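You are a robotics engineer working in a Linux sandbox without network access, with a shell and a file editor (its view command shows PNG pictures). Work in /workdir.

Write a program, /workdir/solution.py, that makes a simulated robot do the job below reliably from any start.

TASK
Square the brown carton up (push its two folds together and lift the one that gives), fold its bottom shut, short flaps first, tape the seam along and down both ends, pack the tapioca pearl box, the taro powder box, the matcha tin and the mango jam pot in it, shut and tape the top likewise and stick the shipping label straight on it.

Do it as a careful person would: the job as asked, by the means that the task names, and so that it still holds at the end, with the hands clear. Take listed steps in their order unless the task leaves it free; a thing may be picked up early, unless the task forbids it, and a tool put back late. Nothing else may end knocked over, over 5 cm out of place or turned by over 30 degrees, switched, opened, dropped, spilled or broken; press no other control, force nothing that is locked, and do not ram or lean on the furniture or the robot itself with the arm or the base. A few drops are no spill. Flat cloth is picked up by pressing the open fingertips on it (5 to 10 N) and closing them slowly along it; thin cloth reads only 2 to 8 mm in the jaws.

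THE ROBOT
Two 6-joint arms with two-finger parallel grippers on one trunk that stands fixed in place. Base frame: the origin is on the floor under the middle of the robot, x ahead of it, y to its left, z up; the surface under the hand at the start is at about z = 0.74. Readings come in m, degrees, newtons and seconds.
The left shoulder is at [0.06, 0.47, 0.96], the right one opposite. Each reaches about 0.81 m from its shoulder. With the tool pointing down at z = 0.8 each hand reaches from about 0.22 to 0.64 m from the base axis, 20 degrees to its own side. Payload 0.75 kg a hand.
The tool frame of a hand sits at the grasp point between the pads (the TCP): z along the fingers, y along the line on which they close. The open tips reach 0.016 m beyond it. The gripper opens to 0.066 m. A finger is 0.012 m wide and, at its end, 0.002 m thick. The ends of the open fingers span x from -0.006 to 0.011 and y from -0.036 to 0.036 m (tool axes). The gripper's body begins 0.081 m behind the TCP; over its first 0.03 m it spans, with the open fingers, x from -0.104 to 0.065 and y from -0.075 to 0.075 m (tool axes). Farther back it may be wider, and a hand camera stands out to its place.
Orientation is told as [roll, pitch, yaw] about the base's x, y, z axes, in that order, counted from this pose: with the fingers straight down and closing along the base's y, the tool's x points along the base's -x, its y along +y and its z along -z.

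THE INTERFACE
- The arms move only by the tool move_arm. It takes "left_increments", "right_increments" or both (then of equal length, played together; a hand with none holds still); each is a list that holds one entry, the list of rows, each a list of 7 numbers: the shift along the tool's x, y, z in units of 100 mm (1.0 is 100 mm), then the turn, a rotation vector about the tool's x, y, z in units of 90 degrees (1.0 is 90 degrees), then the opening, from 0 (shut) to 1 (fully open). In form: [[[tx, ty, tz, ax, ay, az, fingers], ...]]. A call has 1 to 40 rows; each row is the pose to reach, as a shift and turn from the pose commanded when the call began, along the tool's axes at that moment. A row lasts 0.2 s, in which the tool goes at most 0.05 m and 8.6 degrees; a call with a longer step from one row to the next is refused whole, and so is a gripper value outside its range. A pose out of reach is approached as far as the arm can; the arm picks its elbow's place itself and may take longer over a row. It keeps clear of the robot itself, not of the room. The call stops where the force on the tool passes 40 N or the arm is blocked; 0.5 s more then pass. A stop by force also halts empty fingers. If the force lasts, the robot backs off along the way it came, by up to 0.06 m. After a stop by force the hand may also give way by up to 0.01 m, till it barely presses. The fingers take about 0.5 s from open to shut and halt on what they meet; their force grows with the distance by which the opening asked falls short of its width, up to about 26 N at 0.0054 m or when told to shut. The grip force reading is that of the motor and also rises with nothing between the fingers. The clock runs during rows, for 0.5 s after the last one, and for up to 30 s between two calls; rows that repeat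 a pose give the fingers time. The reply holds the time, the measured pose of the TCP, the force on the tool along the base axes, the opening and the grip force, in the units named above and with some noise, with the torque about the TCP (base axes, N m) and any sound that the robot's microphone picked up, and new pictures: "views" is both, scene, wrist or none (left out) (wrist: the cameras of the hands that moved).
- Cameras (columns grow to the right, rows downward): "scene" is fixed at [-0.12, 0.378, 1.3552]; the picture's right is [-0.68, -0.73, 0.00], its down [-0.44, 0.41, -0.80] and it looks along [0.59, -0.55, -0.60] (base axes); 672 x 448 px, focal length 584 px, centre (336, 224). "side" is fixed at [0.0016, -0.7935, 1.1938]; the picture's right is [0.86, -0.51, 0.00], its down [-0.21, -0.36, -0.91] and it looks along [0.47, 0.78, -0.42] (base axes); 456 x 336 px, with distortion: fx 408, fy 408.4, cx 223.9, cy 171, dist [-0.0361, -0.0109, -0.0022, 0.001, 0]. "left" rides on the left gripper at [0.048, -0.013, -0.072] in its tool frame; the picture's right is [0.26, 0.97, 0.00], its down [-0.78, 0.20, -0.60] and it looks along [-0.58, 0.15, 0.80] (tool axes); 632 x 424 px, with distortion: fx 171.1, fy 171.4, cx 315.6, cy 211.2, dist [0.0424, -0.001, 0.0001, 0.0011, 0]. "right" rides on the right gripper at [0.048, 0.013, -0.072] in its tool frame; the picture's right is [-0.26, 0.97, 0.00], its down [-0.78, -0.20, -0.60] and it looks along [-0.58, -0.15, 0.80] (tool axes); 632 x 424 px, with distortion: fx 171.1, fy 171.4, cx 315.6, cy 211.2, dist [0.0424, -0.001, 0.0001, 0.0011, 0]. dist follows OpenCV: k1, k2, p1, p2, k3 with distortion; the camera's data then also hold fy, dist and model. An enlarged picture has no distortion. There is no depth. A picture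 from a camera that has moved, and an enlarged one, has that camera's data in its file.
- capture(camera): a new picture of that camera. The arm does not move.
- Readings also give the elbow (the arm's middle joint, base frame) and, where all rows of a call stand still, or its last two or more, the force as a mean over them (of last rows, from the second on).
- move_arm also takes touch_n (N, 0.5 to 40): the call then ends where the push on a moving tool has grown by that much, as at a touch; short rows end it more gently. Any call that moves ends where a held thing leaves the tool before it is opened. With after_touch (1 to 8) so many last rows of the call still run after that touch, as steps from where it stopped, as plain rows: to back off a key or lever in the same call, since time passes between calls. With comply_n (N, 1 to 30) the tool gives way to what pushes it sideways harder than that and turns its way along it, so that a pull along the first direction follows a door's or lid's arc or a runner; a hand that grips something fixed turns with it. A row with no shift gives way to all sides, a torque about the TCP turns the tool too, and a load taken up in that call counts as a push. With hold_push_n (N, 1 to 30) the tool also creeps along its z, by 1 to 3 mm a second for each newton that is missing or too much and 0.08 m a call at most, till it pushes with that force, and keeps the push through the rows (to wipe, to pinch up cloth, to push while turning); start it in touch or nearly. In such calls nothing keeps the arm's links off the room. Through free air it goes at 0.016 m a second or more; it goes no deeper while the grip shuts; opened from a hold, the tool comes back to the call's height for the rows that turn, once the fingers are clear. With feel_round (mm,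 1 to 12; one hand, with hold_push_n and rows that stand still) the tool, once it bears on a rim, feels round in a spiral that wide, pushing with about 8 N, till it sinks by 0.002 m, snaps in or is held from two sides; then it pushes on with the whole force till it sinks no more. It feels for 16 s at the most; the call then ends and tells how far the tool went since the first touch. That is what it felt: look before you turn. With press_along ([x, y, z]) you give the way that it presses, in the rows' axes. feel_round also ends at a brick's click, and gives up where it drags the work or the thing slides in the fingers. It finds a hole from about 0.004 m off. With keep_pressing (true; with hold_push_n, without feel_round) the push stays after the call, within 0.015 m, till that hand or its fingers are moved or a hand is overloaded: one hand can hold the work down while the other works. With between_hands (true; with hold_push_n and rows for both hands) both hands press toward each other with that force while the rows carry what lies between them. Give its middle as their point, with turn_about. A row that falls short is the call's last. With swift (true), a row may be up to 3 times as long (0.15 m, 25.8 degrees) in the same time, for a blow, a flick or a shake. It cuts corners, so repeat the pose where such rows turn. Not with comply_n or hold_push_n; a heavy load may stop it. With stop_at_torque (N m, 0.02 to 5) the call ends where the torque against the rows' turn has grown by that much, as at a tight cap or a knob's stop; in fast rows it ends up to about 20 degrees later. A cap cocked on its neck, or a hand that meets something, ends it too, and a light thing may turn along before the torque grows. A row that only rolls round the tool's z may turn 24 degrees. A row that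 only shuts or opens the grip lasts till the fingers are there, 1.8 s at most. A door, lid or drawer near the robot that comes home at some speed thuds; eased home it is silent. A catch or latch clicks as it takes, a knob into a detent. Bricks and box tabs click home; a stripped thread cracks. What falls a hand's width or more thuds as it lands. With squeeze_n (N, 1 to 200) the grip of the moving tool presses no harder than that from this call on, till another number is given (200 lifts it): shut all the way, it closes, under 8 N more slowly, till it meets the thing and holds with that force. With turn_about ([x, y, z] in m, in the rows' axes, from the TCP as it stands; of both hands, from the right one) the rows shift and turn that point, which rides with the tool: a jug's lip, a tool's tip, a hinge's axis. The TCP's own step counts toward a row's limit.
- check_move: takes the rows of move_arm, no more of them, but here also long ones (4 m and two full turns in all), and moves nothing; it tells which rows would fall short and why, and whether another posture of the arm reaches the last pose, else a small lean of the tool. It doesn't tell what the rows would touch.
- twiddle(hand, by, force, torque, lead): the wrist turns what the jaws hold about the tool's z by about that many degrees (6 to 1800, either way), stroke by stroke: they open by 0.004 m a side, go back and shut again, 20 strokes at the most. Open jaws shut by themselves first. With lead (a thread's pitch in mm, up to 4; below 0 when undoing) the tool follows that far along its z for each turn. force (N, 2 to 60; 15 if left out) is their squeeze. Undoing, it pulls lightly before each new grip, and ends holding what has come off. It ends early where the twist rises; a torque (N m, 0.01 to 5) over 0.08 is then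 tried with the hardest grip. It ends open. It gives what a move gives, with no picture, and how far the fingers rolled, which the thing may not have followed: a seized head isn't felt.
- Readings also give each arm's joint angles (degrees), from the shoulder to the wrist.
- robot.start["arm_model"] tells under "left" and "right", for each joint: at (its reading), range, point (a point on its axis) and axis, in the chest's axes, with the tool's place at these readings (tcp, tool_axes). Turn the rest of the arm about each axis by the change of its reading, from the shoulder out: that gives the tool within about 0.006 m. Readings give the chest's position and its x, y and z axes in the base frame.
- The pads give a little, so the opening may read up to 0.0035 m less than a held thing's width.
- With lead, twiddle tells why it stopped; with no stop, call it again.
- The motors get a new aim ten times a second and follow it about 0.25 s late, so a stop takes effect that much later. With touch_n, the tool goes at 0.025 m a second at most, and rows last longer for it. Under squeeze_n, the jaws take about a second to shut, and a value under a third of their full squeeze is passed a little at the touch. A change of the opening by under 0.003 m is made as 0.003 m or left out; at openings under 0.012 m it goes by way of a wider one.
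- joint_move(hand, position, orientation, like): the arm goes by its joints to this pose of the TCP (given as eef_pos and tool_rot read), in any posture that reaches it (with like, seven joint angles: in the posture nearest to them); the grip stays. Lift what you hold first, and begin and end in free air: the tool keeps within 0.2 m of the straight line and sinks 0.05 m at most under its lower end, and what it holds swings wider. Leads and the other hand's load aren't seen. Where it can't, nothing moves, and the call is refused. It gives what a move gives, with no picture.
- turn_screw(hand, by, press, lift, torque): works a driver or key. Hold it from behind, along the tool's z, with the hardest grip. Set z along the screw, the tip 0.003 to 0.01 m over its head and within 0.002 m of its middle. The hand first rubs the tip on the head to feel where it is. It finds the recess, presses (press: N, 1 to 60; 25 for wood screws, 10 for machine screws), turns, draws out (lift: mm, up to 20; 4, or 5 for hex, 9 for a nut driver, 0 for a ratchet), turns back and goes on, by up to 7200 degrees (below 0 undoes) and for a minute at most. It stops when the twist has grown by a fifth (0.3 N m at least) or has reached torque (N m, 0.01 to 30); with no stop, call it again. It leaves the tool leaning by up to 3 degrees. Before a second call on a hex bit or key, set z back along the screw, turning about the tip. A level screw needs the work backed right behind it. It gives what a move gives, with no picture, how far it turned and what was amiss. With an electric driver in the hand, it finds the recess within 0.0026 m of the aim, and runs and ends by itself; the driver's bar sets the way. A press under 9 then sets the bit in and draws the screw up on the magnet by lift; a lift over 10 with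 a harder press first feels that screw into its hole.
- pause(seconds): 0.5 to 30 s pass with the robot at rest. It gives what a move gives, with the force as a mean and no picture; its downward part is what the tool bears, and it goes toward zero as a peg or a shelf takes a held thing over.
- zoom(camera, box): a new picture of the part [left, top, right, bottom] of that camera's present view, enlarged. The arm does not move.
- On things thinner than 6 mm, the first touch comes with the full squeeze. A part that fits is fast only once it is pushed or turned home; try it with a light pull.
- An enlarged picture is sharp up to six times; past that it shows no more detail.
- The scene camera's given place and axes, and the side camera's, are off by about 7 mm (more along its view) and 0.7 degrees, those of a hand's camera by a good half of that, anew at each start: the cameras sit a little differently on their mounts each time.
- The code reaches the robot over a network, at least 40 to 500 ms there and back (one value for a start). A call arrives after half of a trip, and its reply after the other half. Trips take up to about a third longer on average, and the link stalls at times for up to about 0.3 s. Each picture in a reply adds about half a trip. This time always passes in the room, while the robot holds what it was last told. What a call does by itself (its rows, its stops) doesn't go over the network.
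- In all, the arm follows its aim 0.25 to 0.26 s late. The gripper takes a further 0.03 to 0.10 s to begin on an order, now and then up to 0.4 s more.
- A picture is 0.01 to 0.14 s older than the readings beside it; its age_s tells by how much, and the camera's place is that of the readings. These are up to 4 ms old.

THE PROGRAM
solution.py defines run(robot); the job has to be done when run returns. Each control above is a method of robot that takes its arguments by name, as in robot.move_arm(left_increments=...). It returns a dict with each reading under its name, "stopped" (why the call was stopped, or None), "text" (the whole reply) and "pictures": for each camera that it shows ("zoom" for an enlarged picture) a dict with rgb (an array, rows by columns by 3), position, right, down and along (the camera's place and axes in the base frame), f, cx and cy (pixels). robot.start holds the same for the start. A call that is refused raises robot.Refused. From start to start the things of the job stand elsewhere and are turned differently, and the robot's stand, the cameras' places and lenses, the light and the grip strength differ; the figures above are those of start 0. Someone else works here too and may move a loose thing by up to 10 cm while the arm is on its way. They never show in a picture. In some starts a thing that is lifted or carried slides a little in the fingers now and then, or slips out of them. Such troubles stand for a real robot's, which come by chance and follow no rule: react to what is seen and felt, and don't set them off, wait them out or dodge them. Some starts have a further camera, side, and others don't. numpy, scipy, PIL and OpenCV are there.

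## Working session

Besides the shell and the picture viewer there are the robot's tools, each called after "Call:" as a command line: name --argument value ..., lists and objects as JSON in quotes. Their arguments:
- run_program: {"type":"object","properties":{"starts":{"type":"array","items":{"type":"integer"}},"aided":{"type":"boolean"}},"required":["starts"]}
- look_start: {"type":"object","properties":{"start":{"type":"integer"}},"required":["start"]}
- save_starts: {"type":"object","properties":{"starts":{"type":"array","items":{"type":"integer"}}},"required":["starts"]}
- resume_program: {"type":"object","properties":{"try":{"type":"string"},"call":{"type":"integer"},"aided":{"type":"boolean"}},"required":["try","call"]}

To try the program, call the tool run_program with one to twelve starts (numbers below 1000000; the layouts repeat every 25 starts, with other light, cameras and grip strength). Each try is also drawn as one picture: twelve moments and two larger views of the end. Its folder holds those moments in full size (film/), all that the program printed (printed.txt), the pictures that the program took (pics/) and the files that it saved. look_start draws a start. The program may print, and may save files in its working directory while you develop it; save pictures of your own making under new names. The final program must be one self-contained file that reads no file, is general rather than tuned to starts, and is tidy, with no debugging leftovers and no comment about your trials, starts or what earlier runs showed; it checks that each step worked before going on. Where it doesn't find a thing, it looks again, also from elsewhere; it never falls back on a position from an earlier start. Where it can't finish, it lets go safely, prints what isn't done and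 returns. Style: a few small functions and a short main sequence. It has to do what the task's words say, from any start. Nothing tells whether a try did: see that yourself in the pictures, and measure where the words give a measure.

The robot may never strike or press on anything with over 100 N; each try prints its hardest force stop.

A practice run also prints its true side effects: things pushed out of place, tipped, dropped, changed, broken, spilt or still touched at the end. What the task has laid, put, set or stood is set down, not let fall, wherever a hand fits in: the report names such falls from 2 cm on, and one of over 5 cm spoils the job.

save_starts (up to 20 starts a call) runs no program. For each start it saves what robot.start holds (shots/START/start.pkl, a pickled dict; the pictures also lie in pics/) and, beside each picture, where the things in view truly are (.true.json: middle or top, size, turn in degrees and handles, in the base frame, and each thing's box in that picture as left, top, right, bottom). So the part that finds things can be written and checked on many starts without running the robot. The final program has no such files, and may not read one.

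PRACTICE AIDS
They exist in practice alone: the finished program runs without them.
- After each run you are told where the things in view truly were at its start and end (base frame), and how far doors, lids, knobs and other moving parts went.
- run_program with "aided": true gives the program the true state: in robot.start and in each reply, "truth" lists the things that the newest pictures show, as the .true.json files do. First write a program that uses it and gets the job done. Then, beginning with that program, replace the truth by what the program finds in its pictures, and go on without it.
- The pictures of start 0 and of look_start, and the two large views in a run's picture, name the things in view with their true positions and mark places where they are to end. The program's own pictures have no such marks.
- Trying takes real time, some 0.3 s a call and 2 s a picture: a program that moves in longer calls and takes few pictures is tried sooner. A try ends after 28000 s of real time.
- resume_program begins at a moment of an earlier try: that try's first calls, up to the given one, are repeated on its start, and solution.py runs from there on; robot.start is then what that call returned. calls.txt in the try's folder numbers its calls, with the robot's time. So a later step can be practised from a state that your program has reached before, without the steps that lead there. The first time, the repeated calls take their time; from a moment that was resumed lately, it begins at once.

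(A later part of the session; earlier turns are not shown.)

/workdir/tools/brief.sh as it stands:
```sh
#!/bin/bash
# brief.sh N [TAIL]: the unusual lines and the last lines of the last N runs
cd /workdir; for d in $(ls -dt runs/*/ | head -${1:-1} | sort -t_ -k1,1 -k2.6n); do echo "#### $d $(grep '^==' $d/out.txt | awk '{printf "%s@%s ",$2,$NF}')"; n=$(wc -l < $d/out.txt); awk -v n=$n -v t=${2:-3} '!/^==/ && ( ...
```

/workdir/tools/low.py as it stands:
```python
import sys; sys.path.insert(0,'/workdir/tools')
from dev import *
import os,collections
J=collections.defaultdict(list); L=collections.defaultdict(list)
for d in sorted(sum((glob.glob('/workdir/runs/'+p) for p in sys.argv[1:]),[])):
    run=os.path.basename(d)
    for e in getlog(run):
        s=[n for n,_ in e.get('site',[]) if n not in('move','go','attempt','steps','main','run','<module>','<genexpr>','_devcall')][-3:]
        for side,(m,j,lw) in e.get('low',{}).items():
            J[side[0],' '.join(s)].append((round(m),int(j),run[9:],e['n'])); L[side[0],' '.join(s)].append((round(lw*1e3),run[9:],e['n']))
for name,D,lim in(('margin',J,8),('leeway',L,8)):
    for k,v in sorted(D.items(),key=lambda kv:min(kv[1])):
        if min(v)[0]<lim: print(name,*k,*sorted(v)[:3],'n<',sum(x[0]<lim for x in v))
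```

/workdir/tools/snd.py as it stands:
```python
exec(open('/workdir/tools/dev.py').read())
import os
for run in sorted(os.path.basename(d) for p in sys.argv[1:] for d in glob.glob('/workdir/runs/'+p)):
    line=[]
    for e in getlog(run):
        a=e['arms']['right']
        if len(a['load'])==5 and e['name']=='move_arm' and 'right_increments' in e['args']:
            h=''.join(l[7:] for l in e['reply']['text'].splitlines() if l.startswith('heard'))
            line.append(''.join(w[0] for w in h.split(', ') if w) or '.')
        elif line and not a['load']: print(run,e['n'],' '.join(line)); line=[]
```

Call:
run_program --starts '[13,16,18,19,20,21,22,23,24]' --aided true

```text
start 13: the program ran to its end; ended at 440 s after 181 calls; force stops 0; side effects: none; picture: runs/104_start13/film.png
truly, at the start (base frame, m): brown carton middle [0.467, -0.066, 0.742], turned -79.0 degrees; tapioca pearl box middle [0.327, 0.265, 0.76], turned 156.0 degrees; brown carton inside top [0.423, -0.074, 0.828], turned -79.0 degrees; taro powder box middle [0.317, 0.115, 0.758], turned -103.0 degrees; matcha tin middle [0.434, 0.184, 0.76], turned -80.0 degrees; mango jam pot middle [0.532, 0.28, 0.76], turned 70.0 degrees; shipping label middle [0.54, 0.155, 0.815], turned -103.0 degrees; brown carton left bottom flap middle [0.372, -0.048, 0.749], turned to 0.0 degrees (shut 90.0, open 0.0); brown carton front bottom flap middle [0.375, -0.084, 0.742], turned to 0.0 degrees (shut 90.0, open 0.0); brown carton left wall middle [0.461, -0.032, 0.749], turned to 2.0 degrees (shut 90.0, open 0.0); brown carton back bottom flap middle [0.407, -0.25, 0.752], turned to 0.0 degrees (shut 90.0, open 0.0); brown carton back wall middle [0.499, -0.233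, 0.752], turned to 178.0 degrees (shut 90.0, open 0.0); brown carton right bottom flap middle [0.417, -0.284, 0.745], turned to -0.0 degrees (shut 90.0, open 0.0); label feeder middle [0.565, 0.149, 0.777], turned -103.0 degrees; brown carton left top flap middle [0.549, -0.015, 0.749], turned to 0.0 degrees (shut 90.0, open 0.0); brown carton front top flap middle [0.559, -0.048, 0.742], turned to 0.0 degrees (shut 90.0, open 0.0)
truly, at the end (base frame, m): brown carton middle [0.467, -0.066, 0.742], turned -79.0 degrees; tapioca pearl box middle [0.327, 0.265, 0.76], turned 156.0 degrees; brown carton inside top [0.423, -0.074, 0.828], turned -79.0 degrees; taro powder box middle [0.317, 0.115, 0.758], turned -103.0 degrees; matcha tin middle [0.434, 0.184, 0.76], turned -80.0 degrees; mango jam pot middle [0.532, 0.28, 0.76], turned 70.0 degrees; shipping label middle [0.54, 0.155, 0.815], turned -103.0 degrees; red tape gun middle [0.421, -0.513, 0.769], turned -11.0 degrees; brown carton right bottom flap middle [0.417, -0.284, 0.745], turned to -0.0 degrees (shut 90.0, open 0.0); brown carton back bottom flap middle [0.407, -0.25, 0.752], turned to 0.0 degrees (shut 90.0, open 0.0); brown carton right wall middle [0.506, -0.268, 0.745], turned to 2.0 degrees (shut 90.0, open 0.0); brown carton back wall middle [0.499, -0.233, 0.752], turned to 178.0 degrees (shut 90.0, open 0.0); brown carton right top flap middle [0.594, -0.251, 0.745], turned to -0.0 degrees (shut 90.0, open 0.0); brown carton back top flap middle [0.591, -0.215, 0.752], turned to 0.0 degrees (shut 90.0, open 0.0); label feeder middle [0.565, 0.149, 0.777], turned -103.0 degrees
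truly, parts that move: brown carton left bottom flap turns from 90 (shut) to 0 (open) degrees: 0 at the start, 0 to 0 on the way, 0 at the end; brown carton front bottom flap turns from 90 (shut) to 0 (open) degrees: 0 at the start, 0 to 0 on the way, 0 at the end; brown carton left wall turns from 90 (shut) to 0 (open) degrees: 2 at the start, 2 to 2 on the way, 2 at the end; brown carton back bottom flap turns from 90 (shut) to 0 (open) degrees: 0 at the start, 0 to 0 on the way, 0 at the end; brown carton back wall turns from 90 (shut) to 0 (open) degrees: 178 at the start, 178 to 178 on the way, 178 at the end; brown carton right bottom flap turns from 90 (shut) to 0 (open) degrees: -0 at the start, -0 to -0 on the way, -0 at the end; brown carton left top flap turns from 90 (shut) to 0 (open) degrees: 0 at the start, 0 to 0 on the way, 0 at the end; brown carton front top flap turns from 90 (shut) to 0 (open) degrees: 0 at the start, 0 to 0 on the way, 0 at the end

start 16: the program ran to its end; ended at 1549 s after 622 calls; force stops 0; side effects: none; picture: runs/104_start16/film.png
truly, at the start (base frame, m): brown carton middle [0.44, -0.105, 0.742], turned -90.0 degrees; tapioca pearl box middle [0.352, 0.228, 0.76], turned 178.0 degrees; brown carton inside top [0.395, -0.105, 0.828], turned -90.0 degrees; taro powder box middle [0.408, 0.086, 0.758], turned -107.0 degrees; matcha tin middle [0.305, 0.124, 0.76], turned 27.0 degrees; mango jam pot middle [0.485, 0.246, 0.76], turned -111.0 degrees; shipping label middle [0.605, 0.14, 0.815], turned -90.0 degrees; brown carton left bottom flap middle [0.35, -0.07, 0.749], turned to 0.0 degrees (shut 90.0, open 0.0); brown carton front bottom flap middle [0.346, -0.105, 0.742], turned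 to 0.0 degrees (shut 90.0, open 0.0); brown carton left wall middle [0.44, -0.07, 0.749], turned to 2.0 degrees (shut 90.0, open 0.0); brown carton back bottom flap middle [0.346, -0.275, 0.752], turned to 0.0 degrees (shut 90.0, open 0.0); brown carton back wall middle [0.44, -0.275, 0.752], turned to 178.0 degrees (shut 90.0, open 0.0); brown carton left top flap middle [0.53, -0.07, 0.749], turned to 0.0 degrees (shut 90.0, open 0.0); brown carton front top flap middle [0.534, -0.105, 0.742], turned to 0.0 degrees (shut 90.0, open 0.0); brown carton back top flap middle [0.534, -0.275, 0.752], turned to 0.0 degrees (shut 90.0, open 0.0)
truly, at the end (base frame, m): brown carton middle [0.398, -0.09, 0.792], turned -40.0 degrees; tapioca pearl box middle [0.413, -0.159, 0.767], turned 140.0 degrees; brown carton inside top [0.343, -0.156, 0.748], turned -40.0 degrees; taro powder box middle [0.359, -0.22, 0.765], turned 139.0 degrees; matcha tin middle [0.325, -0.083, 0.768], turned -145.0 degrees; mango jam pot middle [0.273, -0.146, 0.768], turned 29.0 degrees; shipping label middle [0.37, -0.125, 0.845], turned -132.0 degrees; brown carton right top flap middle [0.403, -0.206, 0.839], turned to 90.0 degrees (shut 90.0, open 0.0); brown carton back top flap middle [0.314, -0.189, 0.843], turned to 90.0 degrees (shut 90.0, open 0.0); red tape gun middle [0.466, -0.516, 0.769], turned 10.0 degrees; brown carton right wall middle [0.436, -0.234, 0.792], turned to 90.4 degrees (shut 90.0, open 0.0); brown carton back wall middle [0.286, -0.222, 0.792], turned to 89.6 degrees (shut 90.0, open 0.0); brown carton front top flap middle [0.371, -0.123, 0.843], turned to 90.3 degrees (shut 90.0, open 0.0); brown carton left top flap middle [0.281, -0.106, 0.839], turned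 to 90.0 degrees (shut 90.0, open 0.0); brown carton back bottom flap middle [0.314, -0.189, 0.742], turned to 90.0 degrees (shut 90.0, open 0.0); label feeder middle [0.629, 0.14, 0.777], turned -91.0 degrees
truly, parts that move: brown carton left bottom flap turns from 90 (shut) to 0 (open) degrees: 0 at the start, -0.2 to 139.5 on the way, 89.7 at the end; brown carton front bottom flap turns from 90 (shut) to 0 (open) degrees: 0 at the start, -7.2 to 90.5 on the way, 90 at the end; brown carton left wall turns from 90 (shut) to 0 (open) degrees: 2 at the start, 2 to 135 on the way, 90.4 at the end; brown carton back bottom flap turns from 90 (shut) to 0 (open) degrees: 0 at the start, -5.8 to 90.5 on the way, 90 at the end; brown carton back wall turns from 90 (shut) to 0 (open) degrees: 178 at the start, 45 to 178 on the way, 89.6 at the end; brown carton left top flap turns from 90 (shut) to 0 (open) degrees: 0 at the start, 0 to 125.4 on the way, 90 at the end; brown carton front top flap turns from 90 (shut) to 0 (open) degrees: 0 at the start, -5.1 to 90.3 on the way, 90.3 at the end; brown carton back top flap turns from 90 (shut) to 0 (open) degrees: 0 at the start, -3.4 to 90.3 on the way, 90 at the end

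start 18: the program ran to its end; ended at 1512 s after 648 calls; force stops 0; side effects: none; picture: runs/104_start18/film.png
truly, at the start (base frame, m): brown carton middle [0.483, -0.193, 0.742], turned -65.0 degrees; tapioca pearl box middle [0.314, 0.137, 0.76], turned 133.0 degrees; brown carton inside top [0.442, -0.212, 0.828], turned -65.0 degrees; taro powder box middle [0.342, 0.005, 0.758], turned -86.0 degrees; matcha tin middle [0.445, 0.007, 0.76], turned 104.0 degrees; mango jam pot middle [0.442, 0.173, 0.76], turned -87.0 degrees; shipping label middle [0.602, 0.049, 0.815], turned -74.0 degrees; brown carton left bottom flap middle [0.386, -0.199, 0.749], turned to 0.0 degrees (shut 90.0, open 0.0); brown carton front bottom flap middle [0.397, -0.232, 0.742], turned to 0.0 degrees (shut 90.0, open 0.0); brown carton left wall middle [0.468, -0.161, 0.749], turned to 2.0 degrees (shut 90.0, open 0.0); brown carton back bottom flap middle [0.468, -0.387, 0.752], turned to 0.0 degrees (shut 90.0, open 0.0); label feeder middle [0.627, 0.057, 0.777], turned -74.0 degrees; brown carton left top flap middle [0.55, -0.124, 0.749], turned to 0.0 degrees (shut 90.0, open 0.0); brown carton back wall middle [0.553, -0.348, 0.752], turned to 178.0 degrees (shut 90.0, open 0.0); brown carton front top flap middle [0.568, -0.154, 0.742], turned to 0.0 degrees (shut 90.0, open 0.0); brown carton back top flap middle [0.639, -0.309, 0.752], turned to 0.0 degrees (shut 90.0, open 0.0)
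truly, at the end (base frame, m): brown carton middle [0.405, -0.078, 0.792], turned -38.0 degrees; tapioca pearl box middle [0.419, -0.149, 0.767], turned -39.0 degrees; brown carton inside top [0.351, -0.146, 0.748], turned -38.0 degrees; taro powder box middle [0.367, -0.212, 0.765], turned 140.0 degrees; matcha tin middle [0.34, -0.066, 0.768], turned -93.0 degrees; mango jam pot middle [0.277, -0.134, 0.768], turned 13.0 degrees; shipping label middle [0.377, -0.114, 0.845], turned -131.0 degrees; brown carton right top flap middle [0.413, -0.194, 0.839], turned to 90.0 degrees (shut 90.0, open 0.0); brown carton back top flap middle [0.323, -0.18, 0.843], turned to 90.1 degrees (shut 90.0, open 0.0); brown carton back wall middle [0.296, -0.213, 0.792], turned to 89.7 degrees (shut 90.0, open 0.0); brown carton right wall middle [0.446, -0.222, 0.792], turned to 90.3 degrees (shut 90.0, open 0.0); brown carton front top flap middle [0.379, -0.112, 0.843], turned to 90.3 degrees (shut 90.0, open 0.0); red tape gun middle [0.539, -0.547, 0.769], turned 14.0 degrees; brown carton left top flap middle [0.289, -0.097, 0.839], turned to 90.0 degrees (shut 90.0, open 0.0); brown carton back bottom flap middle [0.323, -0.18, 0.742], turned to 90.0 degrees (shut 90.0, open 0.0); brown carton left wall middle [0.255, -0.07, 0.792], turned to 90.3 degrees (shut 90.0, open 0.0)
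truly, parts that move: brown carton left bottom flap turns from 90 (shut) to 0 (open) degrees: 0 at the start, 0 to 139.4 on the way, 89.7 at the end; brown carton front bottom flap turns from 90 (shut) to 0 (open) degrees: 0 at the start, -8.3 to 90.5 on the way, 90 at the end; brown carton left wall turns from 90 (shut) to 0 (open) degrees: 2 at the start, 2 to 135 on the way, 90.3 at the end; brown carton back bottom flap turns from 90 (shut) to 0 (open) degrees: 0 at the start, -4.4 to 90.5 on the way, 90 at the end; brown carton left top flap turns from 90 (shut) to 0 (open) degrees: 0 at the start, -0.5 to 125.5 on the way, 90 at the end; brown carton back wall turns from 90 (shut) to 0 (open) degrees: 178 at the start, 45 to 178 on the way, 89.7 at the end; brown carton front top flap turns from 90 (shut) to 0 (open) degrees: 0 at the start, -5.6 to 90.3 on the way, 90.3 at the end; brown carton back top flap turns from 90 (shut) to 0 (open) degrees: 0 at the start, -7.1 to 90.3 on the way, 90.1 at the end

start 19: the program ran to its end; ended at 1681 s after 716 calls; force stops 0; side effects: none; picture: runs/104_start19/film.png
truly, at the start (base frame, m): brown carton middle [0.44, -0.105, 0.742], turned -90.0 degrees; tapioca pearl box middle [0.34, 0.072, 0.76], turned -75.0 degrees; brown carton inside top [0.395, -0.105, 0.828], turned -90.0 degrees; taro powder box middle [0.453, 0.104, 0.758], turned 110.0 degrees; matcha tin middle [0.36, 0.214, 0.76], turned -53.0 degrees; mango jam pot middle [0.457, 0.226, 0.76], turned -172.0 degrees; shipping label middle [0.605, 0.14, 0.815], turned -90.0 degrees; brown carton left bottom flap middle [0.35, -0.07, 0.749], turned to 0.0 degrees (shut 90.0, open 0.0); brown carton front bottom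 flap middle [0.346, -0.105, 0.742], turned to 0.0 degrees (shut 90.0, open 0.0); brown carton left wall middle [0.44, -0.07, 0.749], turned to 2.0 degrees (shut 90.0, open 0.0); brown carton back bottom flap middle [0.346, -0.275, 0.752], turned to 0.0 degrees (shut 90.0, open 0.0); brown carton back wall middle [0.44, -0.275, 0.752], turned to 178.0 degrees (shut 90.0, open 0.0); brown carton left top flap middle [0.53, -0.07, 0.749], turned to 0.0 degrees (shut 90.0, open 0.0); brown carton right bottom flap middle [0.35, -0.31, 0.745], turned to -0.0 degrees (shut 90.0, open 0.0); brown carton front top flap middle [0.534, -0.105, 0.742], turned to 0.0 degrees (shut 90.0, open 0.0); brown carton right wall middle [0.44, -0.31, 0.745], turned to 2.0 degrees (shut 90.0, open 0.0)
truly, at the end (base frame, m): brown carton middle [0.394, -0.088, 0.792], turned -35.0 degrees; tapioca pearl box middle [0.415, -0.157, 0.767], turned 144.0 degrees; brown carton inside top [0.344, -0.159, 0.748], turned -35.0 degrees; taro powder box middle [0.367, -0.223, 0.765], turned -37.0 degrees; matcha tin middle [0.322, -0.09, 0.768], turned 136.0 degrees; mango jam pot middle [0.277, -0.157, 0.768], turned -20.0 degrees; shipping label middle [0.366, -0.124, 0.845], turned -127.0 degrees; brown carton right top flap middle [0.408, -0.204, 0.839], turned to 90.0 degrees (shut 90.0, open 0.0); brown carton back top flap middle [0.318, -0.194, 0.843], turned to 90.0 degrees (shut 90.0, open 0.0); brown carton back wall middle [0.294, -0.229, 0.792], turned to 89.8 degrees (shut 90.0, open 0.0); red tape gun middle [0.473, -0.515, 0.769], turned 10.0 degrees; brown carton right wall middle [0.443, -0.229, 0.792], turned to 90.2 degrees (shut 90.0, open 0.0); brown carton front top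 flap middle [0.369, -0.123, 0.843], turned to 90.3 degrees (shut 90.0, open 0.0); brown carton left top flap middle [0.279, -0.114, 0.839], turned to 90.0 degrees (shut 90.0, open 0.0); brown carton back bottom flap middle [0.318, -0.194, 0.742], turned to 90.0 degrees (shut 90.0, open 0.0); label feeder middle [0.631, 0.14, 0.777], turned -90.0 degrees
truly, parts that move: brown carton left bottom flap turns from 90 (shut) to 0 (open) degrees: 0 at the start, -1.1 to 141.8 on the way, 89.7 at the end; brown carton front bottom flap turns from 90 (shut) to 0 (open) degrees: 0 at the start, -7.3 to 90.6 on the way, 90 at the end; brown carton left wall turns from 90 (shut) to 0 (open) degrees: 2 at the start, 2 to 135 on the way, 90.2 at the end; brown carton back bottom flap turns from 90 (shut) to 0 (open) degrees: 0 at the start, -4.5 to 90.6 on the way, 90 at the end; brown carton back wall turns from 90 (shut) to 0 (open) degrees: 178 at the start, 45 to 178 on the way, 89.8 at the end; brown carton left top flap turns from 90 (shut) to 0 (open) degrees: 0 at the start, 0 to 125.4 on the way, 90 at the end; brown carton right bottom flap turns from 90 (shut) to 0 (open) degrees: -0 at the start, -0 to 140.4 on the way, 89.7 at the end; brown carton front top flap turns from 90 (shut) to 0 (open) degrees: 0 at the start, -5.2 to 90.3 on the way, 90.3 at the end

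start 20: the program ran to its end; ended at 1414 s after 620 calls; force stops 0; side effects: none; picture: runs/104_start20/film.png
truly, at the start (base frame, m): brown carton middle [0.423, -0.142, 0.742], turned -60.0 degrees; tapioca pearl box middle [0.3, 0.129, 0.76], turned -70.0 degrees; brown carton inside top [0.384, -0.165, 0.828], turned -60.0 degrees; taro powder box middle [0.418, 0.182, 0.758], turned 100.0 degrees; matcha tin middle [0.534, 0.153, 0.76], turned 130.0 degrees; mango jam pot middle [0.514, 0.299, 0.76], turned -112.0 degrees; shipping label middle [0.656, 0.104, 0.815], turned -80.0 degrees; water globe middle [0.36, 0.84, 0.789], turned -90.0 degrees; brown carton left bottom flap middle [0.327, -0.157, 0.749], turned to 0.0 degrees (shut 90.0, open 0.0); brown carton front bottom flap middle [0.342, -0.19, 0.742], turned to 0.0 degrees (shut 90.0, open 0.0); brown carton left wall middle [0.405, -0.112, 0.749], turned to 2.0 degrees (shut 90.0, open 0.0); coffee cylinder middle [0.34, 0.955, 0.787], turned -90.0 degrees; globe lid middle [0.49, 0.85, 0.748], turned -90.0 degrees; brown carton left top flap middle [0.483, -0.066, 0.749], turned to 0.0 degrees (shut 90.0, open 0.0); brown carton front top flap middle [0.504, -0.095, 0.742], turned to 0.0 degrees (shut 90.0, open 0.0); steel filter middle [0.445, 0.955, 0.771], turned -90.0 degrees
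truly, at the end (base frame, m): brown carton middle [0.408, -0.076, 0.792], turned -41.0 degrees; tapioca pearl box middle [0.418, -0.15, 0.767], turned 138.0 degrees; brown carton inside top [0.352, -0.141, 0.748], turned -41.0 degrees; taro powder box middle [0.367, -0.21, 0.765], turned -42.0 degrees; matcha tin middle [0.34, -0.067, 0.768], turned -54.0 degrees; mango jam pot middle [0.286, -0.133, 0.768], turned 3.0 degrees; shipping label middle [0.379, -0.113, 0.845], turned -132.0 degrees; brown carton right top flap middle [0.411, -0.192, 0.839], turned to 90.0 degrees (shut 90.0, open 0.0); brown carton back top flap middle [0.323, -0.174, 0.843], turned to 90.1 degrees (shut 90.0, open 0.0); red tape gun middle [0.433, -0.539, 0.769], turned 4.0 degrees; brown carton right wall middle [0.444, -0.221, 0.792], turned to 90.1 degrees (shut 90.0, open 0.0); brown carton back wall middle [0.295, -0.207, 0.792], turned to 89.9 degrees (shut 90.0, open 0.0); brown carton front top flap middle [0.38, -0.108, 0.843], turned to 90.3 degrees (shut 90.0, open 0.0); brown carton left top flap middle [0.292, -0.09, 0.839], turned to 90.0 degrees (shut 90.0, open 0.0); brown carton back bottom flap middle [0.323, -0.174, 0.742], turned to 90.0 degrees (shut 90.0, open 0.0); brown carton left wall middle [0.259, -0.062, 0.792], turned to 90.1 degrees (shut 90.0, open 0.0)
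truly, parts that move: brown carton left bottom flap turns from 90 (shut) to 0 (open) degrees: 0 at the start, 0 to 138.9 on the way, 89.7 at the end; brown carton front bottom flap turns from 90 (shut) to 0 (open) degrees: 0 at the start, -7.4 to 90.4 on the way, 90 at the end; brown carton left wall turns from 90 (shut) to 0 (open) degrees: 2 at the start, 2 to 135 on the way, 90.1 at the end; brown carton left top flap turns from 90 (shut) to 0 (open) degrees: 0 at the start, -0.1 to 125.4 on the way, 90 at the end; brown carton front top flap turns from 90 (shut) to 0 (open) degrees: 0 at the start, -5.8 to 90.3 on the way, 90.3 at the end; brown carton back bottom flap turns from 90 (shut) to 0 (open) degrees: 0 at the start, -4.6 to 90.4 on the way, 90 at the end; brown carton back wall turns from 90 (shut) to 0 (open) degrees: 178 at the start, 45 to 178 on the way, 89.9 at the end; brown carton back top flap turns from 90 (shut) to 0 (open) degrees: 0 at the start, -9 to 90.3 on the way, 90.1 at the end

start 21: the program ran to its end; ended at 1476 s after 623 calls; force stops 0; side effects: none; picture: runs/104_start21/film.png
truly, at the start (base frame, m): brown carton middle [0.44, -0.055, 0.742], turned -90.0 degrees; tapioca pearl box middle [0.486, 0.232, 0.76], turned 38.0 degrees; brown carton inside top [0.395, -0.055, 0.828], turned -90.0 degrees; taro powder box middle [0.477, 0.341, 0.758], turned 94.0 degrees; matcha tin middle [0.516, 0.12, 0.76], turned 89.0 degrees; mango jam pot middle [0.383, 0.266, 0.76], turned -119.0 degrees; shipping label middle [0.605, 0.19, 0.815], turned -90.0 degrees; brown carton left bottom flap middle [0.35, -0.02, 0.749], turned to 0.0 degrees (shut 90.0, open 0.0); brown carton front bottom flap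 middle [0.346, -0.055, 0.742], turned to 0.0 degrees (shut 90.0, open 0.0); brown carton left wall middle [0.44, -0.02, 0.749], turned to 2.0 degrees (shut 90.0, open 0.0); brown carton back bottom flap middle [0.346, -0.225, 0.752], turned to 0.0 degrees (shut 90.0, open 0.0); brown carton back wall middle [0.44, -0.225, 0.752], turned to 178.0 degrees (shut 90.0, open 0.0); brown carton right bottom flap middle [0.35, -0.26, 0.745], turned to -0.0 degrees (shut 90.0, open 0.0); brown carton left top flap middle [0.53, -0.02, 0.749], turned to 0.0 degrees (shut 90.0, open 0.0); brown carton front top flap middle [0.534, -0.055, 0.742], turned to 0.0 degrees (shut 90.0, open 0.0); brown carton right wall middle [0.44, -0.26, 0.745], turned to 2.0 degrees (shut 90.0, open 0.0)
truly, at the end (base frame, m): brown carton middle [0.408, -0.071, 0.792], turned -41.0 degrees; tapioca pearl box middle [0.42, -0.144, 0.767], turned 138.0 degrees; brown carton inside top [0.351, -0.137, 0.748], turned -41.0 degrees; taro powder box middle [0.365, -0.205, 0.765], turned -43.0 degrees; matcha tin middle [0.344, -0.062, 0.768], turned 117.0 degrees; mango jam pot middle [0.284, -0.126, 0.768], turned 69.0 degrees; shipping label middle [0.38, -0.103, 0.845], turned -132.0 degrees; brown carton right top flap middle [0.41, -0.188, 0.839], turned to 90.0 degrees (shut 90.0, open 0.0); red tape gun middle [0.471, -0.465, 0.769], turned 10.0 degrees; brown carton back top flap middle [0.322, -0.17, 0.843], turned to 90.1 degrees (shut 90.0, open 0.0); brown carton right wall middle [0.443, -0.217, 0.792], turned to 89.8 degrees (shut 90.0, open 0.0); brown carton back wall middle [0.294, -0.202, 0.792], turned to 90.2 degrees (shut 90.0, open 0.0); brown carton front top flap middle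 [0.38, -0.104, 0.843], turned to 90.3 degrees (shut 90.0, open 0.0); label feeder middle [0.631, 0.19, 0.777], turned -90.0 degrees; brown carton left top flap middle [0.292, -0.085, 0.839], turned to 90.0 degrees (shut 90.0, open 0.0); brown carton back bottom flap middle [0.322, -0.17, 0.742], turned to 90.0 degrees (shut 90.0, open 0.0)
truly, parts that move: brown carton left bottom flap turns from 90 (shut) to 0 (open) degrees: 0 at the start, 0 to 140.9 on the way, 89.7 at the end; brown carton front bottom flap turns from 90 (shut) to 0 (open) degrees: 0 at the start, -8.1 to 90.5 on the way, 90 at the end; brown carton left wall turns from 90 (shut) to 0 (open) degrees: 2 at the start, 2 to 135 on the way, 89.8 at the end; brown carton back bottom flap turns from 90 (shut) to 0 (open) degrees: 0 at the start, -4.7 to 90.5 on the way, 90 at the end; brown carton back wall turns from 90 (shut) to 0 (open) degrees: 178 at the start, 45 to 178 on the way, 90.2 at the end; brown carton right bottom flap turns from 90 (shut) to 0 (open) degrees: -0 at the start, -0.4 to 138.8 on the way, 89.7 at the end; brown carton left top flap turns from 90 (shut) to 0 (open) degrees: 0 at the start, -0.6 to 125.5 on the way, 90 at the end; brown carton front top flap turns from 90 (shut) to 0 (open) degrees: 0 at the start, -5.5 to 90.3 on the way, 90.3 at the end

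start 22: the program ran to its end; ended at 1536 s after 644 calls; force stops 0; side effects: none; picture: runs/104_start22/film.png
truly, at the start (base frame, m): brown carton middle [0.396, -0.146, 0.742], turned -96.0 degrees; tapioca pearl box middle [0.356, 0.036, 0.76], turned 12.0 degrees; brown carton inside top [0.352, -0.142, 0.828], turned -96.0 degrees; taro powder box middle [0.436, 0.19, 0.758], turned -64.0 degrees; matcha tin middle [0.462, 0.051, 0.76], turned 48.0 degrees; mango jam pot middle [0.586, 0.244, 0.76], turned 141.0 degrees; shipping label middle [0.596, 0.035, 0.815], turned -107.0 degrees; brown carton left bottom flap middle [0.311, -0.102, 0.749], turned to 0.0 degrees (shut 90.0, open 0.0); brown carton front bottom flap middle [0.303, -0.136, 0.742], turned to 0.0 degrees (shut 90.0, open 0.0); brown carton left wall middle [0.4, -0.112, 0.749], turned to 2.0 degrees (shut 90.0, open 0.0); label feeder middle [0.621, 0.028, 0.777], turned -107.0 degrees; brown carton left top flap middle [0.49, -0.121, 0.749], turned to 0.0 degrees (shut 90.0, open 0.0); brown carton back bottom flap middle [0.285, -0.305, 0.752], turned to 0.0 degrees (shut 90.0, open 0.0); brown carton front top flap middle [0.49, -0.156, 0.742], turned to 0.0 degrees (shut 90.0, open 0.0); brown carton back wall middle [0.378, -0.315, 0.752], turned to 178.0 degrees (shut 90.0, open 0.0); brown carton right wall middle [0.375, -0.35, 0.745], turned to 2.0 degrees (shut 90.0, open 0.0)
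truly, at the end (base frame, m): brown carton middle [0.411, -0.082, 0.792], turned -41.0 degrees; tapioca pearl box middle [0.425, -0.154, 0.767], turned 138.0 degrees; brown carton inside top [0.355, -0.148, 0.748], turned -41.0 degrees; taro powder box middle [0.372, -0.214, 0.765], turned 139.0 degrees; matcha tin middle [0.338, -0.074, 0.768], turned 176.0 degrees; mango jam pot middle [0.284, -0.135, 0.768], turned -57.0 degrees; shipping label middle [0.384, -0.116, 0.845], turned -131.0 degrees; brown carton right top flap middle [0.414, -0.198, 0.839], turned to 90.0 degrees (shut 90.0, open 0.0); red tape gun middle [0.434, -0.532, 0.769], turned 9.0 degrees; brown carton back top flap middle [0.325, -0.18, 0.843], turned to 90.0 degrees (shut 90.0, open 0.0); brown carton right wall middle [0.446, -0.227, 0.792], turned to 90.4 degrees (shut 90.0, open 0.0); brown carton back wall middle [0.297, -0.213, 0.792], turned to 89.6 degrees (shut 90.0, open 0.0); brown carton front top flap middle [0.383, -0.115, 0.843], turned to 90.3 degrees (shut 90.0, open 0.0); brown carton left top flap middle [0.294, -0.096, 0.839], turned to 90.0 degrees (shut 90.0, open 0.0); brown carton back bottom flap middle [0.325, -0.18, 0.742], turned to 90.0 degrees (shut 90.0, open 0.0); brown carton left wall middle [0.262, -0.068, 0.792], turned to 90.4 degrees (shut 90.0, open 0.0)
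truly, parts that move: brown carton left bottom flap turns from 90 (shut) to 0 (open) degrees: 0 at the start, -0.4 to 142.2 on the way, 89.7 at the end; brown carton front bottom flap turns from 90 (shut) to 0 (open) degrees: 0 at the start, -7.4 to 90.5 on the way, 90 at the end; brown carton left wall turns from 90 (shut) to 0 (open) degrees: 2 at the start, 2 to 135 on the way, 90.4 at the end; brown carton left top flap turns from 90 (shut) to 0 (open) degrees: 0 at the start, -1 to 125.5 on the way, 90 at the end; brown carton back bottom flap turns from 90 (shut) to 0 (open) degrees: 0 at the start, -4.3 to 90.5 on the way, 90 at the end; brown carton front top flap turns from 90 (shut) to 0 (open) degrees: 0 at the start, -5.7 to 90.3 on the way, 90.3 at the end; brown carton back wall turns from 90 (shut) to 0 (open) degrees: 178 at the start, 45 to 178 on the way, 89.6 at the end; brown carton right wall turns from 90 (shut) to 0 (open) degrees: 2 at the start, 2 to 135 on the way, 90.4 at the end

start 23: the program ran to its end; ended at 1474 s after 623 calls; force stops 0; side effects: none; picture: runs/104_start23/film.png
truly, at the start (base frame, m): brown carton middle [0.417, -0.135, 0.742], turned -77.0 degrees; tapioca pearl box middle [0.376, 0.078, 0.76], turned -114.0 degrees; brown carton inside top [0.374, -0.145, 0.828], turned -77.0 degrees; taro powder box middle [0.374, 0.218, 0.758], turned 95.0 degrees; matcha tin middle [0.482, 0.099, 0.76], turned -141.0 degrees; mango jam pot middle [0.487, 0.215, 0.76], turned -33.0 degrees; shipping label middle [0.619, 0.131, 0.815], turned -66.0 degrees; brown carton left bottom flap middle [0.321, -0.121, 0.749], turned to 0.0 degrees (shut 90.0, open 0.0); brown carton left wall middle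 [0.409, -0.101, 0.749], turned to 2.0 degrees (shut 90.0, open 0.0); brown carton front bottom flap middle [0.326, -0.156, 0.742], turned to 0.0 degrees (shut 90.0, open 0.0); brown carton left top flap middle [0.496, -0.08, 0.749], turned to 0.0 degrees (shut 90.0, open 0.0); brown carton front top flap middle [0.508, -0.113, 0.742], turned to 0.0 degrees (shut 90.0, open 0.0); brown carton back bottom flap middle [0.365, -0.322, 0.752], turned to 0.0 degrees (shut 90.0, open 0.0); brown carton back wall middle [0.456, -0.3, 0.752], turned to 178.0 degrees (shut 90.0, open 0.0); brown carton back top flap middle [0.548, -0.278, 0.752], turned to 0.0 degrees (shut 90.0, open 0.0); label feeder middle [0.643, 0.142, 0.777], turned -66.0 degrees
truly, at the end (base frame, m): brown carton middle [0.408, -0.069, 0.792], turned -36.0 degrees; tapioca pearl box middle [0.427, -0.143, 0.767], turned 142.0 degrees; brown carton inside top [0.356, -0.139, 0.748], turned -36.0 degrees; taro powder box middle [0.376, -0.208, 0.765], turned -38.0 degrees; matcha tin middle [0.338, -0.067, 0.768], turned -34.0 degrees; mango jam pot middle [0.286, -0.134, 0.768], turned 65.0 degrees; shipping label middle [0.378, -0.106, 0.845], turned -129.0 degrees; red tape gun middle [0.435, -0.494, 0.769], turned 1.0 degrees; brown carton right top flap middle [0.419, -0.186, 0.839], turned to 90.0 degrees (shut 90.0, open 0.0); brown carton back top flap middle [0.33, -0.174, 0.843], turned to 90.0 degrees (shut 90.0, open 0.0); brown carton back wall middle [0.305, -0.209, 0.792], turned to 90.0 degrees (shut 90.0, open 0.0); brown carton right wall middle [0.454, -0.212, 0.792], turned to 90.0 degrees (shut 90.0, open 0.0); brown carton front top flap middle [0.382, -0.104, 0.843], turned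 to 90.3 degrees (shut 90.0, open 0.0); brown carton left top flap middle [0.293, -0.093, 0.839], turned to 90.0 degrees (shut 90.0, open 0.0); brown carton back bottom flap middle [0.33, -0.174, 0.742], turned to 90.0 degrees (shut 90.0, open 0.0); label feeder middle [0.643, 0.142, 0.777], turned -66.0 degrees
truly, parts that move: brown carton left bottom flap turns from 90 (shut) to 0 (open) degrees: 0 at the start, 0 to 140.9 on the way, 89.7 at the end; brown carton left wall turns from 90 (shut) to 0 (open) degrees: 2 at the start, 2 to 135 on the way, 90 at the end; brown carton front bottom flap turns from 90 (shut) to 0 (open) degrees: 0 at the start, -9.2 to 90.6 on the way, 90 at the end; brown carton left top flap turns from 90 (shut) to 0 (open) degrees: 0 at the start, 0 to 125.5 on the way, 90 at the end; brown carton front top flap turns from 90 (shut) to 0 (open) degrees: 0 at the start, -5.4 to 90.3 on the way, 90.3 at the end; brown carton back bottom flap turns from 90 (shut) to 0 (open) degrees: 0 at the start, -4.3 to 90.6 on the way, 90 at the end; brown carton back wall turns from 90 (shut) to 0 (open) degrees: 178 at the start, 45 to 178 on the way, 90 at the end; brown carton back top flap turns from 90 (shut) to 0 (open) degrees: 0 at the start, -7.3 to 90.3 on the way, 90 at the end

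start 24: the program ran to its end; ended at 1420 s after 642 calls; force stops 0; side effects: none; picture: runs/104_start24/film.png
truly, at the start (base frame, m): brown carton middle [0.44, -0.205, 0.742], turned -90.0 degrees; tapioca pearl box middle [0.331, -0.011, 0.76], turned -105.0 degrees; brown carton inside top [0.395, -0.205, 0.828], turned -90.0 degrees; taro powder box middle [0.446, 0.188, 0.758], turned 58.0 degrees; matcha tin middle [0.437, 0.039, 0.76], turned -176.0 degrees; mango jam pot middle [0.632, -0.094, 0.76], turned -115.0 degrees; shipping label middle [0.605, 0.04, 0.815], turned -90.0 degrees; brown carton back wall middle [0.44, -0.375, 0.752], turned to 178.0 degrees (shut 90.0, open 0.0); brown carton back bottom flap middle [0.346, -0.375, 0.752], turned to 0.0 degrees (shut 90.0, open 0.0); brown carton right wall middle [0.44, -0.41, 0.745], turned to 2.0 degrees (shut 90.0, open 0.0); brown carton right bottom flap middle [0.35, -0.41, 0.745], turned to -0.0 degrees (shut 90.0, open 0.0); brown carton front bottom flap middle [0.346, -0.205, 0.742], turned to 0.0 degrees (shut 90.0, open 0.0); brown carton back top flap middle [0.534, -0.375, 0.752], turned to 0.0 degrees (shut 90.0, open 0.0); brown carton left wall middle [0.44, -0.17, 0.749], turned to 2.0 degrees (shut 90.0, open 0.0); brown carton left bottom flap middle [0.35, -0.17, 0.749], turned to 0.0 degrees (shut 90.0, open 0.0); brown carton right top flap middle [0.53, -0.41, 0.745], turned to -0.0 degrees (shut 90.0, open 0.0)
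truly, at the end (base frame, m): brown carton middle [0.409, -0.078, 0.792], turned -41.0 degrees; tapioca pearl box middle [0.421, -0.151, 0.767], turned -42.0 degrees; brown carton inside top [0.353, -0.144, 0.748], turned -41.0 degrees; taro powder box middle [0.368, -0.211, 0.765], turned -43.0 degrees; matcha tin middle [0.346, -0.068, 0.768], turned -28.0 degrees; mango jam pot middle [0.284, -0.134, 0.768], turned 52.0 degrees; shipping label middle [0.38, -0.116, 0.845], turned -133.0 degrees; brown carton right top flap middle [0.413, -0.197, 0.839], turned to 90.0 degrees (shut 90.0, open 0.0); brown carton back top flap middle [0.327, -0.179, 0.843], turned to 90.1 degrees (shut 90.0, open 0.0); brown carton right wall middle [0.446, -0.224, 0.792], turned to 88.8 degrees (shut 90.0, open 0.0); brown carton back wall middle [0.299, -0.212, 0.792], turned to 91.2 degrees (shut 90.0, open 0.0); red tape gun middle [0.469, -0.611, 0.769], turned 9.0 degrees; brown carton front top flap middle [0.381, -0.111, 0.843], turned to 90.3 degrees (shut 90.0, open 0.0); brown carton left top flap middle [0.295, -0.093, 0.839], turned to 90.0 degrees (shut 90.0, open 0.0); brown carton back bottom flap middle [0.327, -0.179, 0.742], turned to 90.0 degrees (shut 90.0, open 0.0); brown carton left wall middle [0.262, -0.065, 0.792], turned to 88.8 degrees (shut 90.0, open 0.0)
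truly, parts that move: brown carton back wall turns from 90 (shut) to 0 (open) degrees: 178 at the start, 45 to 178 on the way, 91.2 at the end; brown carton back bottom flap turns from 90 (shut) to 0 (open) degrees: 0 at the start, -4.8 to 90.4 on the way, 90 at the end; brown carton right wall turns from 90 (shut) to 0 (open) degrees: 2 at the start, 2 to 135 on the way, 88.8 at the end; brown carton right bottom flap turns from 90 (shut) to 0 (open) degrees: -0 at the start, -2.6 to 142.6 on the way, 89.7 at the end; brown carton front bottom flap turns from 90 (shut) to 0 (open) degrees: 0 at the start, -7.7 to 90.4 on the way, 90 at the end; brown carton back top flap turns from 90 (shut) to 0 (open) degrees: 0 at the start, -7 to 90.3 on the way, 90.1 at the end; brown carton left wall turns from 90 (shut) to 0 (open) degrees: 2 at the start, 2 to 135 on the way, 88.8 at the end; brown carton left bottom flap turns from 90 (shut) to 0 (open) degrees: 0 at the start, 0 to 139.3 on the way, 89.7 at the end
```

```bash
cd /workdir; tools/brief.sh 9 1 | grep -v 'TEXT heard' | sed 's/ [0-9]*@[0-9]*//g'; python3 tools/snd.py '104_*'; python3 tools/low.py '104_*'; cut -c1-130 runs/104_start13/out.txt | head -14
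```

```text
#### runs/104_start13/ 
[54] TEXT right hand out of reach, approached as far as the arm can: row 1 (row 1: joint 4 at its end (1 is at the shoulder); short by 0.011 m and 1.0 degrees)
[58] RETRY the tape gun is not at its place
[94] TEXT right hand out of reach, approached as far as the arm can: row 25 (row 25: joint 6 at its end (1 is at the shoulder); short by 0.003 m and 6.0 degrees)
[117] TEXT right hand out of reach, approached as far as the arm can: row 8 (row 8: joint 4 at its end (1 is at the shoulder); short by 0.012 m and 1.0 degrees)
[117] RETRY something is in the way of the hand at the tape gun
[120] TEXT right hand out of reach, approached as far as the arm can: row 4 (row 4: the arm can't take that pose from this posture; short by 0.011 m and 1.0 degrees)
[175] TEXT right hand out of reach, approached as far as the arm can: row 8 (row 8: joint 4 at its end (1 is at the shoulder); short by 0.012 m and 1.0 degrees)
[175] RETRY something is in the way of the hand at the tape gun
[178] TEXT right hand out of reach, approached as far as the arm can: row 4 (row 4: the arm can't take that pose from this posture; short by 0.012 m and 1.0 degrees)
FAIL Failed('something is in the way of the hand at the tape gun') attempt:1617 > make_room:1630 > slide_gun:1414 > grasp_gun:1401 > shut_on:1271
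#### runs/104_start16/ end@622 
#### runs/104_start18/ end@648 
#### runs/104_start19/ end@716 
[254] STOP stopped in row 8 (right hand): the held thing left the tool; the commanded pose is now the measured one < attempt rest_gun put_gun_down travel move
[254] RETRY an arm was stopped
[497] STOP stopped in row 4 (right hand): the held thing left the tool; the commanded pose is now the measured one < attempt pack put travel move
[497] RETRY an arm was stopped
#### runs/104_start20/ end@620 
#### runs/104_start21/ end@623 
#### runs/104_start22/ end@644 
#### runs/104_start23/ end@623 
#### runs/104_start24/ end@642 
104_start16 262 . . . . r r . r rrrr rrrrr . . r . r . s . . .
104_start16 582 . . . . r r . r rrrr rrrr . . r . rsr . s . . .
104_start18 289 . . . . r r . r rrrr rrrrrr . . r . r . s . . .
104_start18 608 . . . . r r r . rrrr rrrr . . r . r sr s . . .
104_start19 255 . . . . r r . r rrrr rrrrr . . r . r . s . t
104_start19 676 . . . . r r . r rrrrr rrrrr . . r . rsr . s . . .
104_start20 263 . . . . r r . r rrrr rrrrr . . r . r . s . . .
104_start20 580 . . . . r r . r rrrr rrrrr . . r . rsr . s . . .
104_start21 265 . . . . r r . r rrrr rrrrr . . r . r . s . . .
104_start21 583 . . . . r r . r rrrr rrrrr . . r . rsr . s . . .
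104_start22 286 . . . . r r . r rrrrr rrrr . . r . r . s . . .
104_start22 604 . . . . r r . r rrrr rrrrr . . r . rsr . s . . .
104_start23 265 . . . . r r r . rrrr rrrrr . . r . r . s . . .
104_start23 583 . . . . r r . r rrrr rrrr . . r . r . s . . .
104_start24 279 . . . . r r . r rrrr rrrr . . r . r . s . . .
104_start24 602 . . . . . r r rr r rrrr rrrr . . r . rsr . s . . .
margin l square_up overbend carry (-9, 2, '16', 133) (-9, 2, '18', 166) (-9, 2, '19', 133) n< 16
margin r make_room slide_gun (-3, 3, '13', 54) (18, 3, '23', 54) (22, 4, '18', 54) n< 1
margin r make_room slide_gun grasp_gun (-3, 3, '13', 117) (-3, 3, '13', 175) (-1, 3, '13', 52) n< 3
margin r back_off (-3, 3, '13', 118) (-3, 3, '13', 176) (-3, 3, '13', 177) n< 7
margin r slide_gun grasp_gun shut_on (-1, 3, '13', 53) (14, 3, '23', 53) (17, 1, '19', 305) n< 1
margin r slide_gun grasp_gun travel (1, 3, '13', 114) (5, 3, '13', 172) (7, 4, '13', 49) n< 3
margin r fold_short fold_short_flaps fold_short_flap (6, 4, '16', 496) (6, 4, '18', 522) (6, 4, '19', 590) n< 8
margin r return_gun put_gun_down travel (6, 4, '23', 580) (10, 4, '21', 580) (16, 4, '16', 579) n< 1
margin r return_gun put_gun_down (7, 4, '23', 582) (10, 4, '21', 582) (13, 3, '23', 583) n< 1
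margin r look_round tour travel (7, 5, '13', 153) (20, 4, '13', 98) (20, 4, '13', 156) n< 1
leeway r pack fetch pick (5, '19', 419) (7, '16', 377) (10, '18', 403) n< 2
leeway r fetch pick shut_on (5, '19', 420) (7, '16', 378) (10, '18', 404) n< 2
== 0 survey at call 0
[48] flat [465.7 -65.2  11. ] share 0.90
[48] tapioc 325 266 156 sh 0.72 e -2 0 0  
[48] taro p 315 115 77 sh 0.88 e -2 0 0  
[48] matcha 432 185 1 sh 0.93 e -2 1 1  
[48] mango  531 281 8 sh 0.80 e -1 1 8  
[48] label 537 156 -13 sh 0.72 e -3 1 0  
[48] tape g 331 -511 -12 sh 0.74 e 0 0 0  
== 1 make_room at call 48
[51] tape g 334 -512 -11 sh 0.61 e 2 -1 0  
[54] TEXT right hand out of reach, approached as far as the arm can: row 1 (row 1: joint 4 at its end (1 is at the shoulder); shor
[58] tape g 334 -515 -10 sh 0.66 e 2 0 1  
[58] RETRY the tape gun is not at its place
[94] TEXT right hand out of reach, approached as far as the arm can: row 25 (row 25: joint 6 at its end (1 is at the shoulder); sh
```

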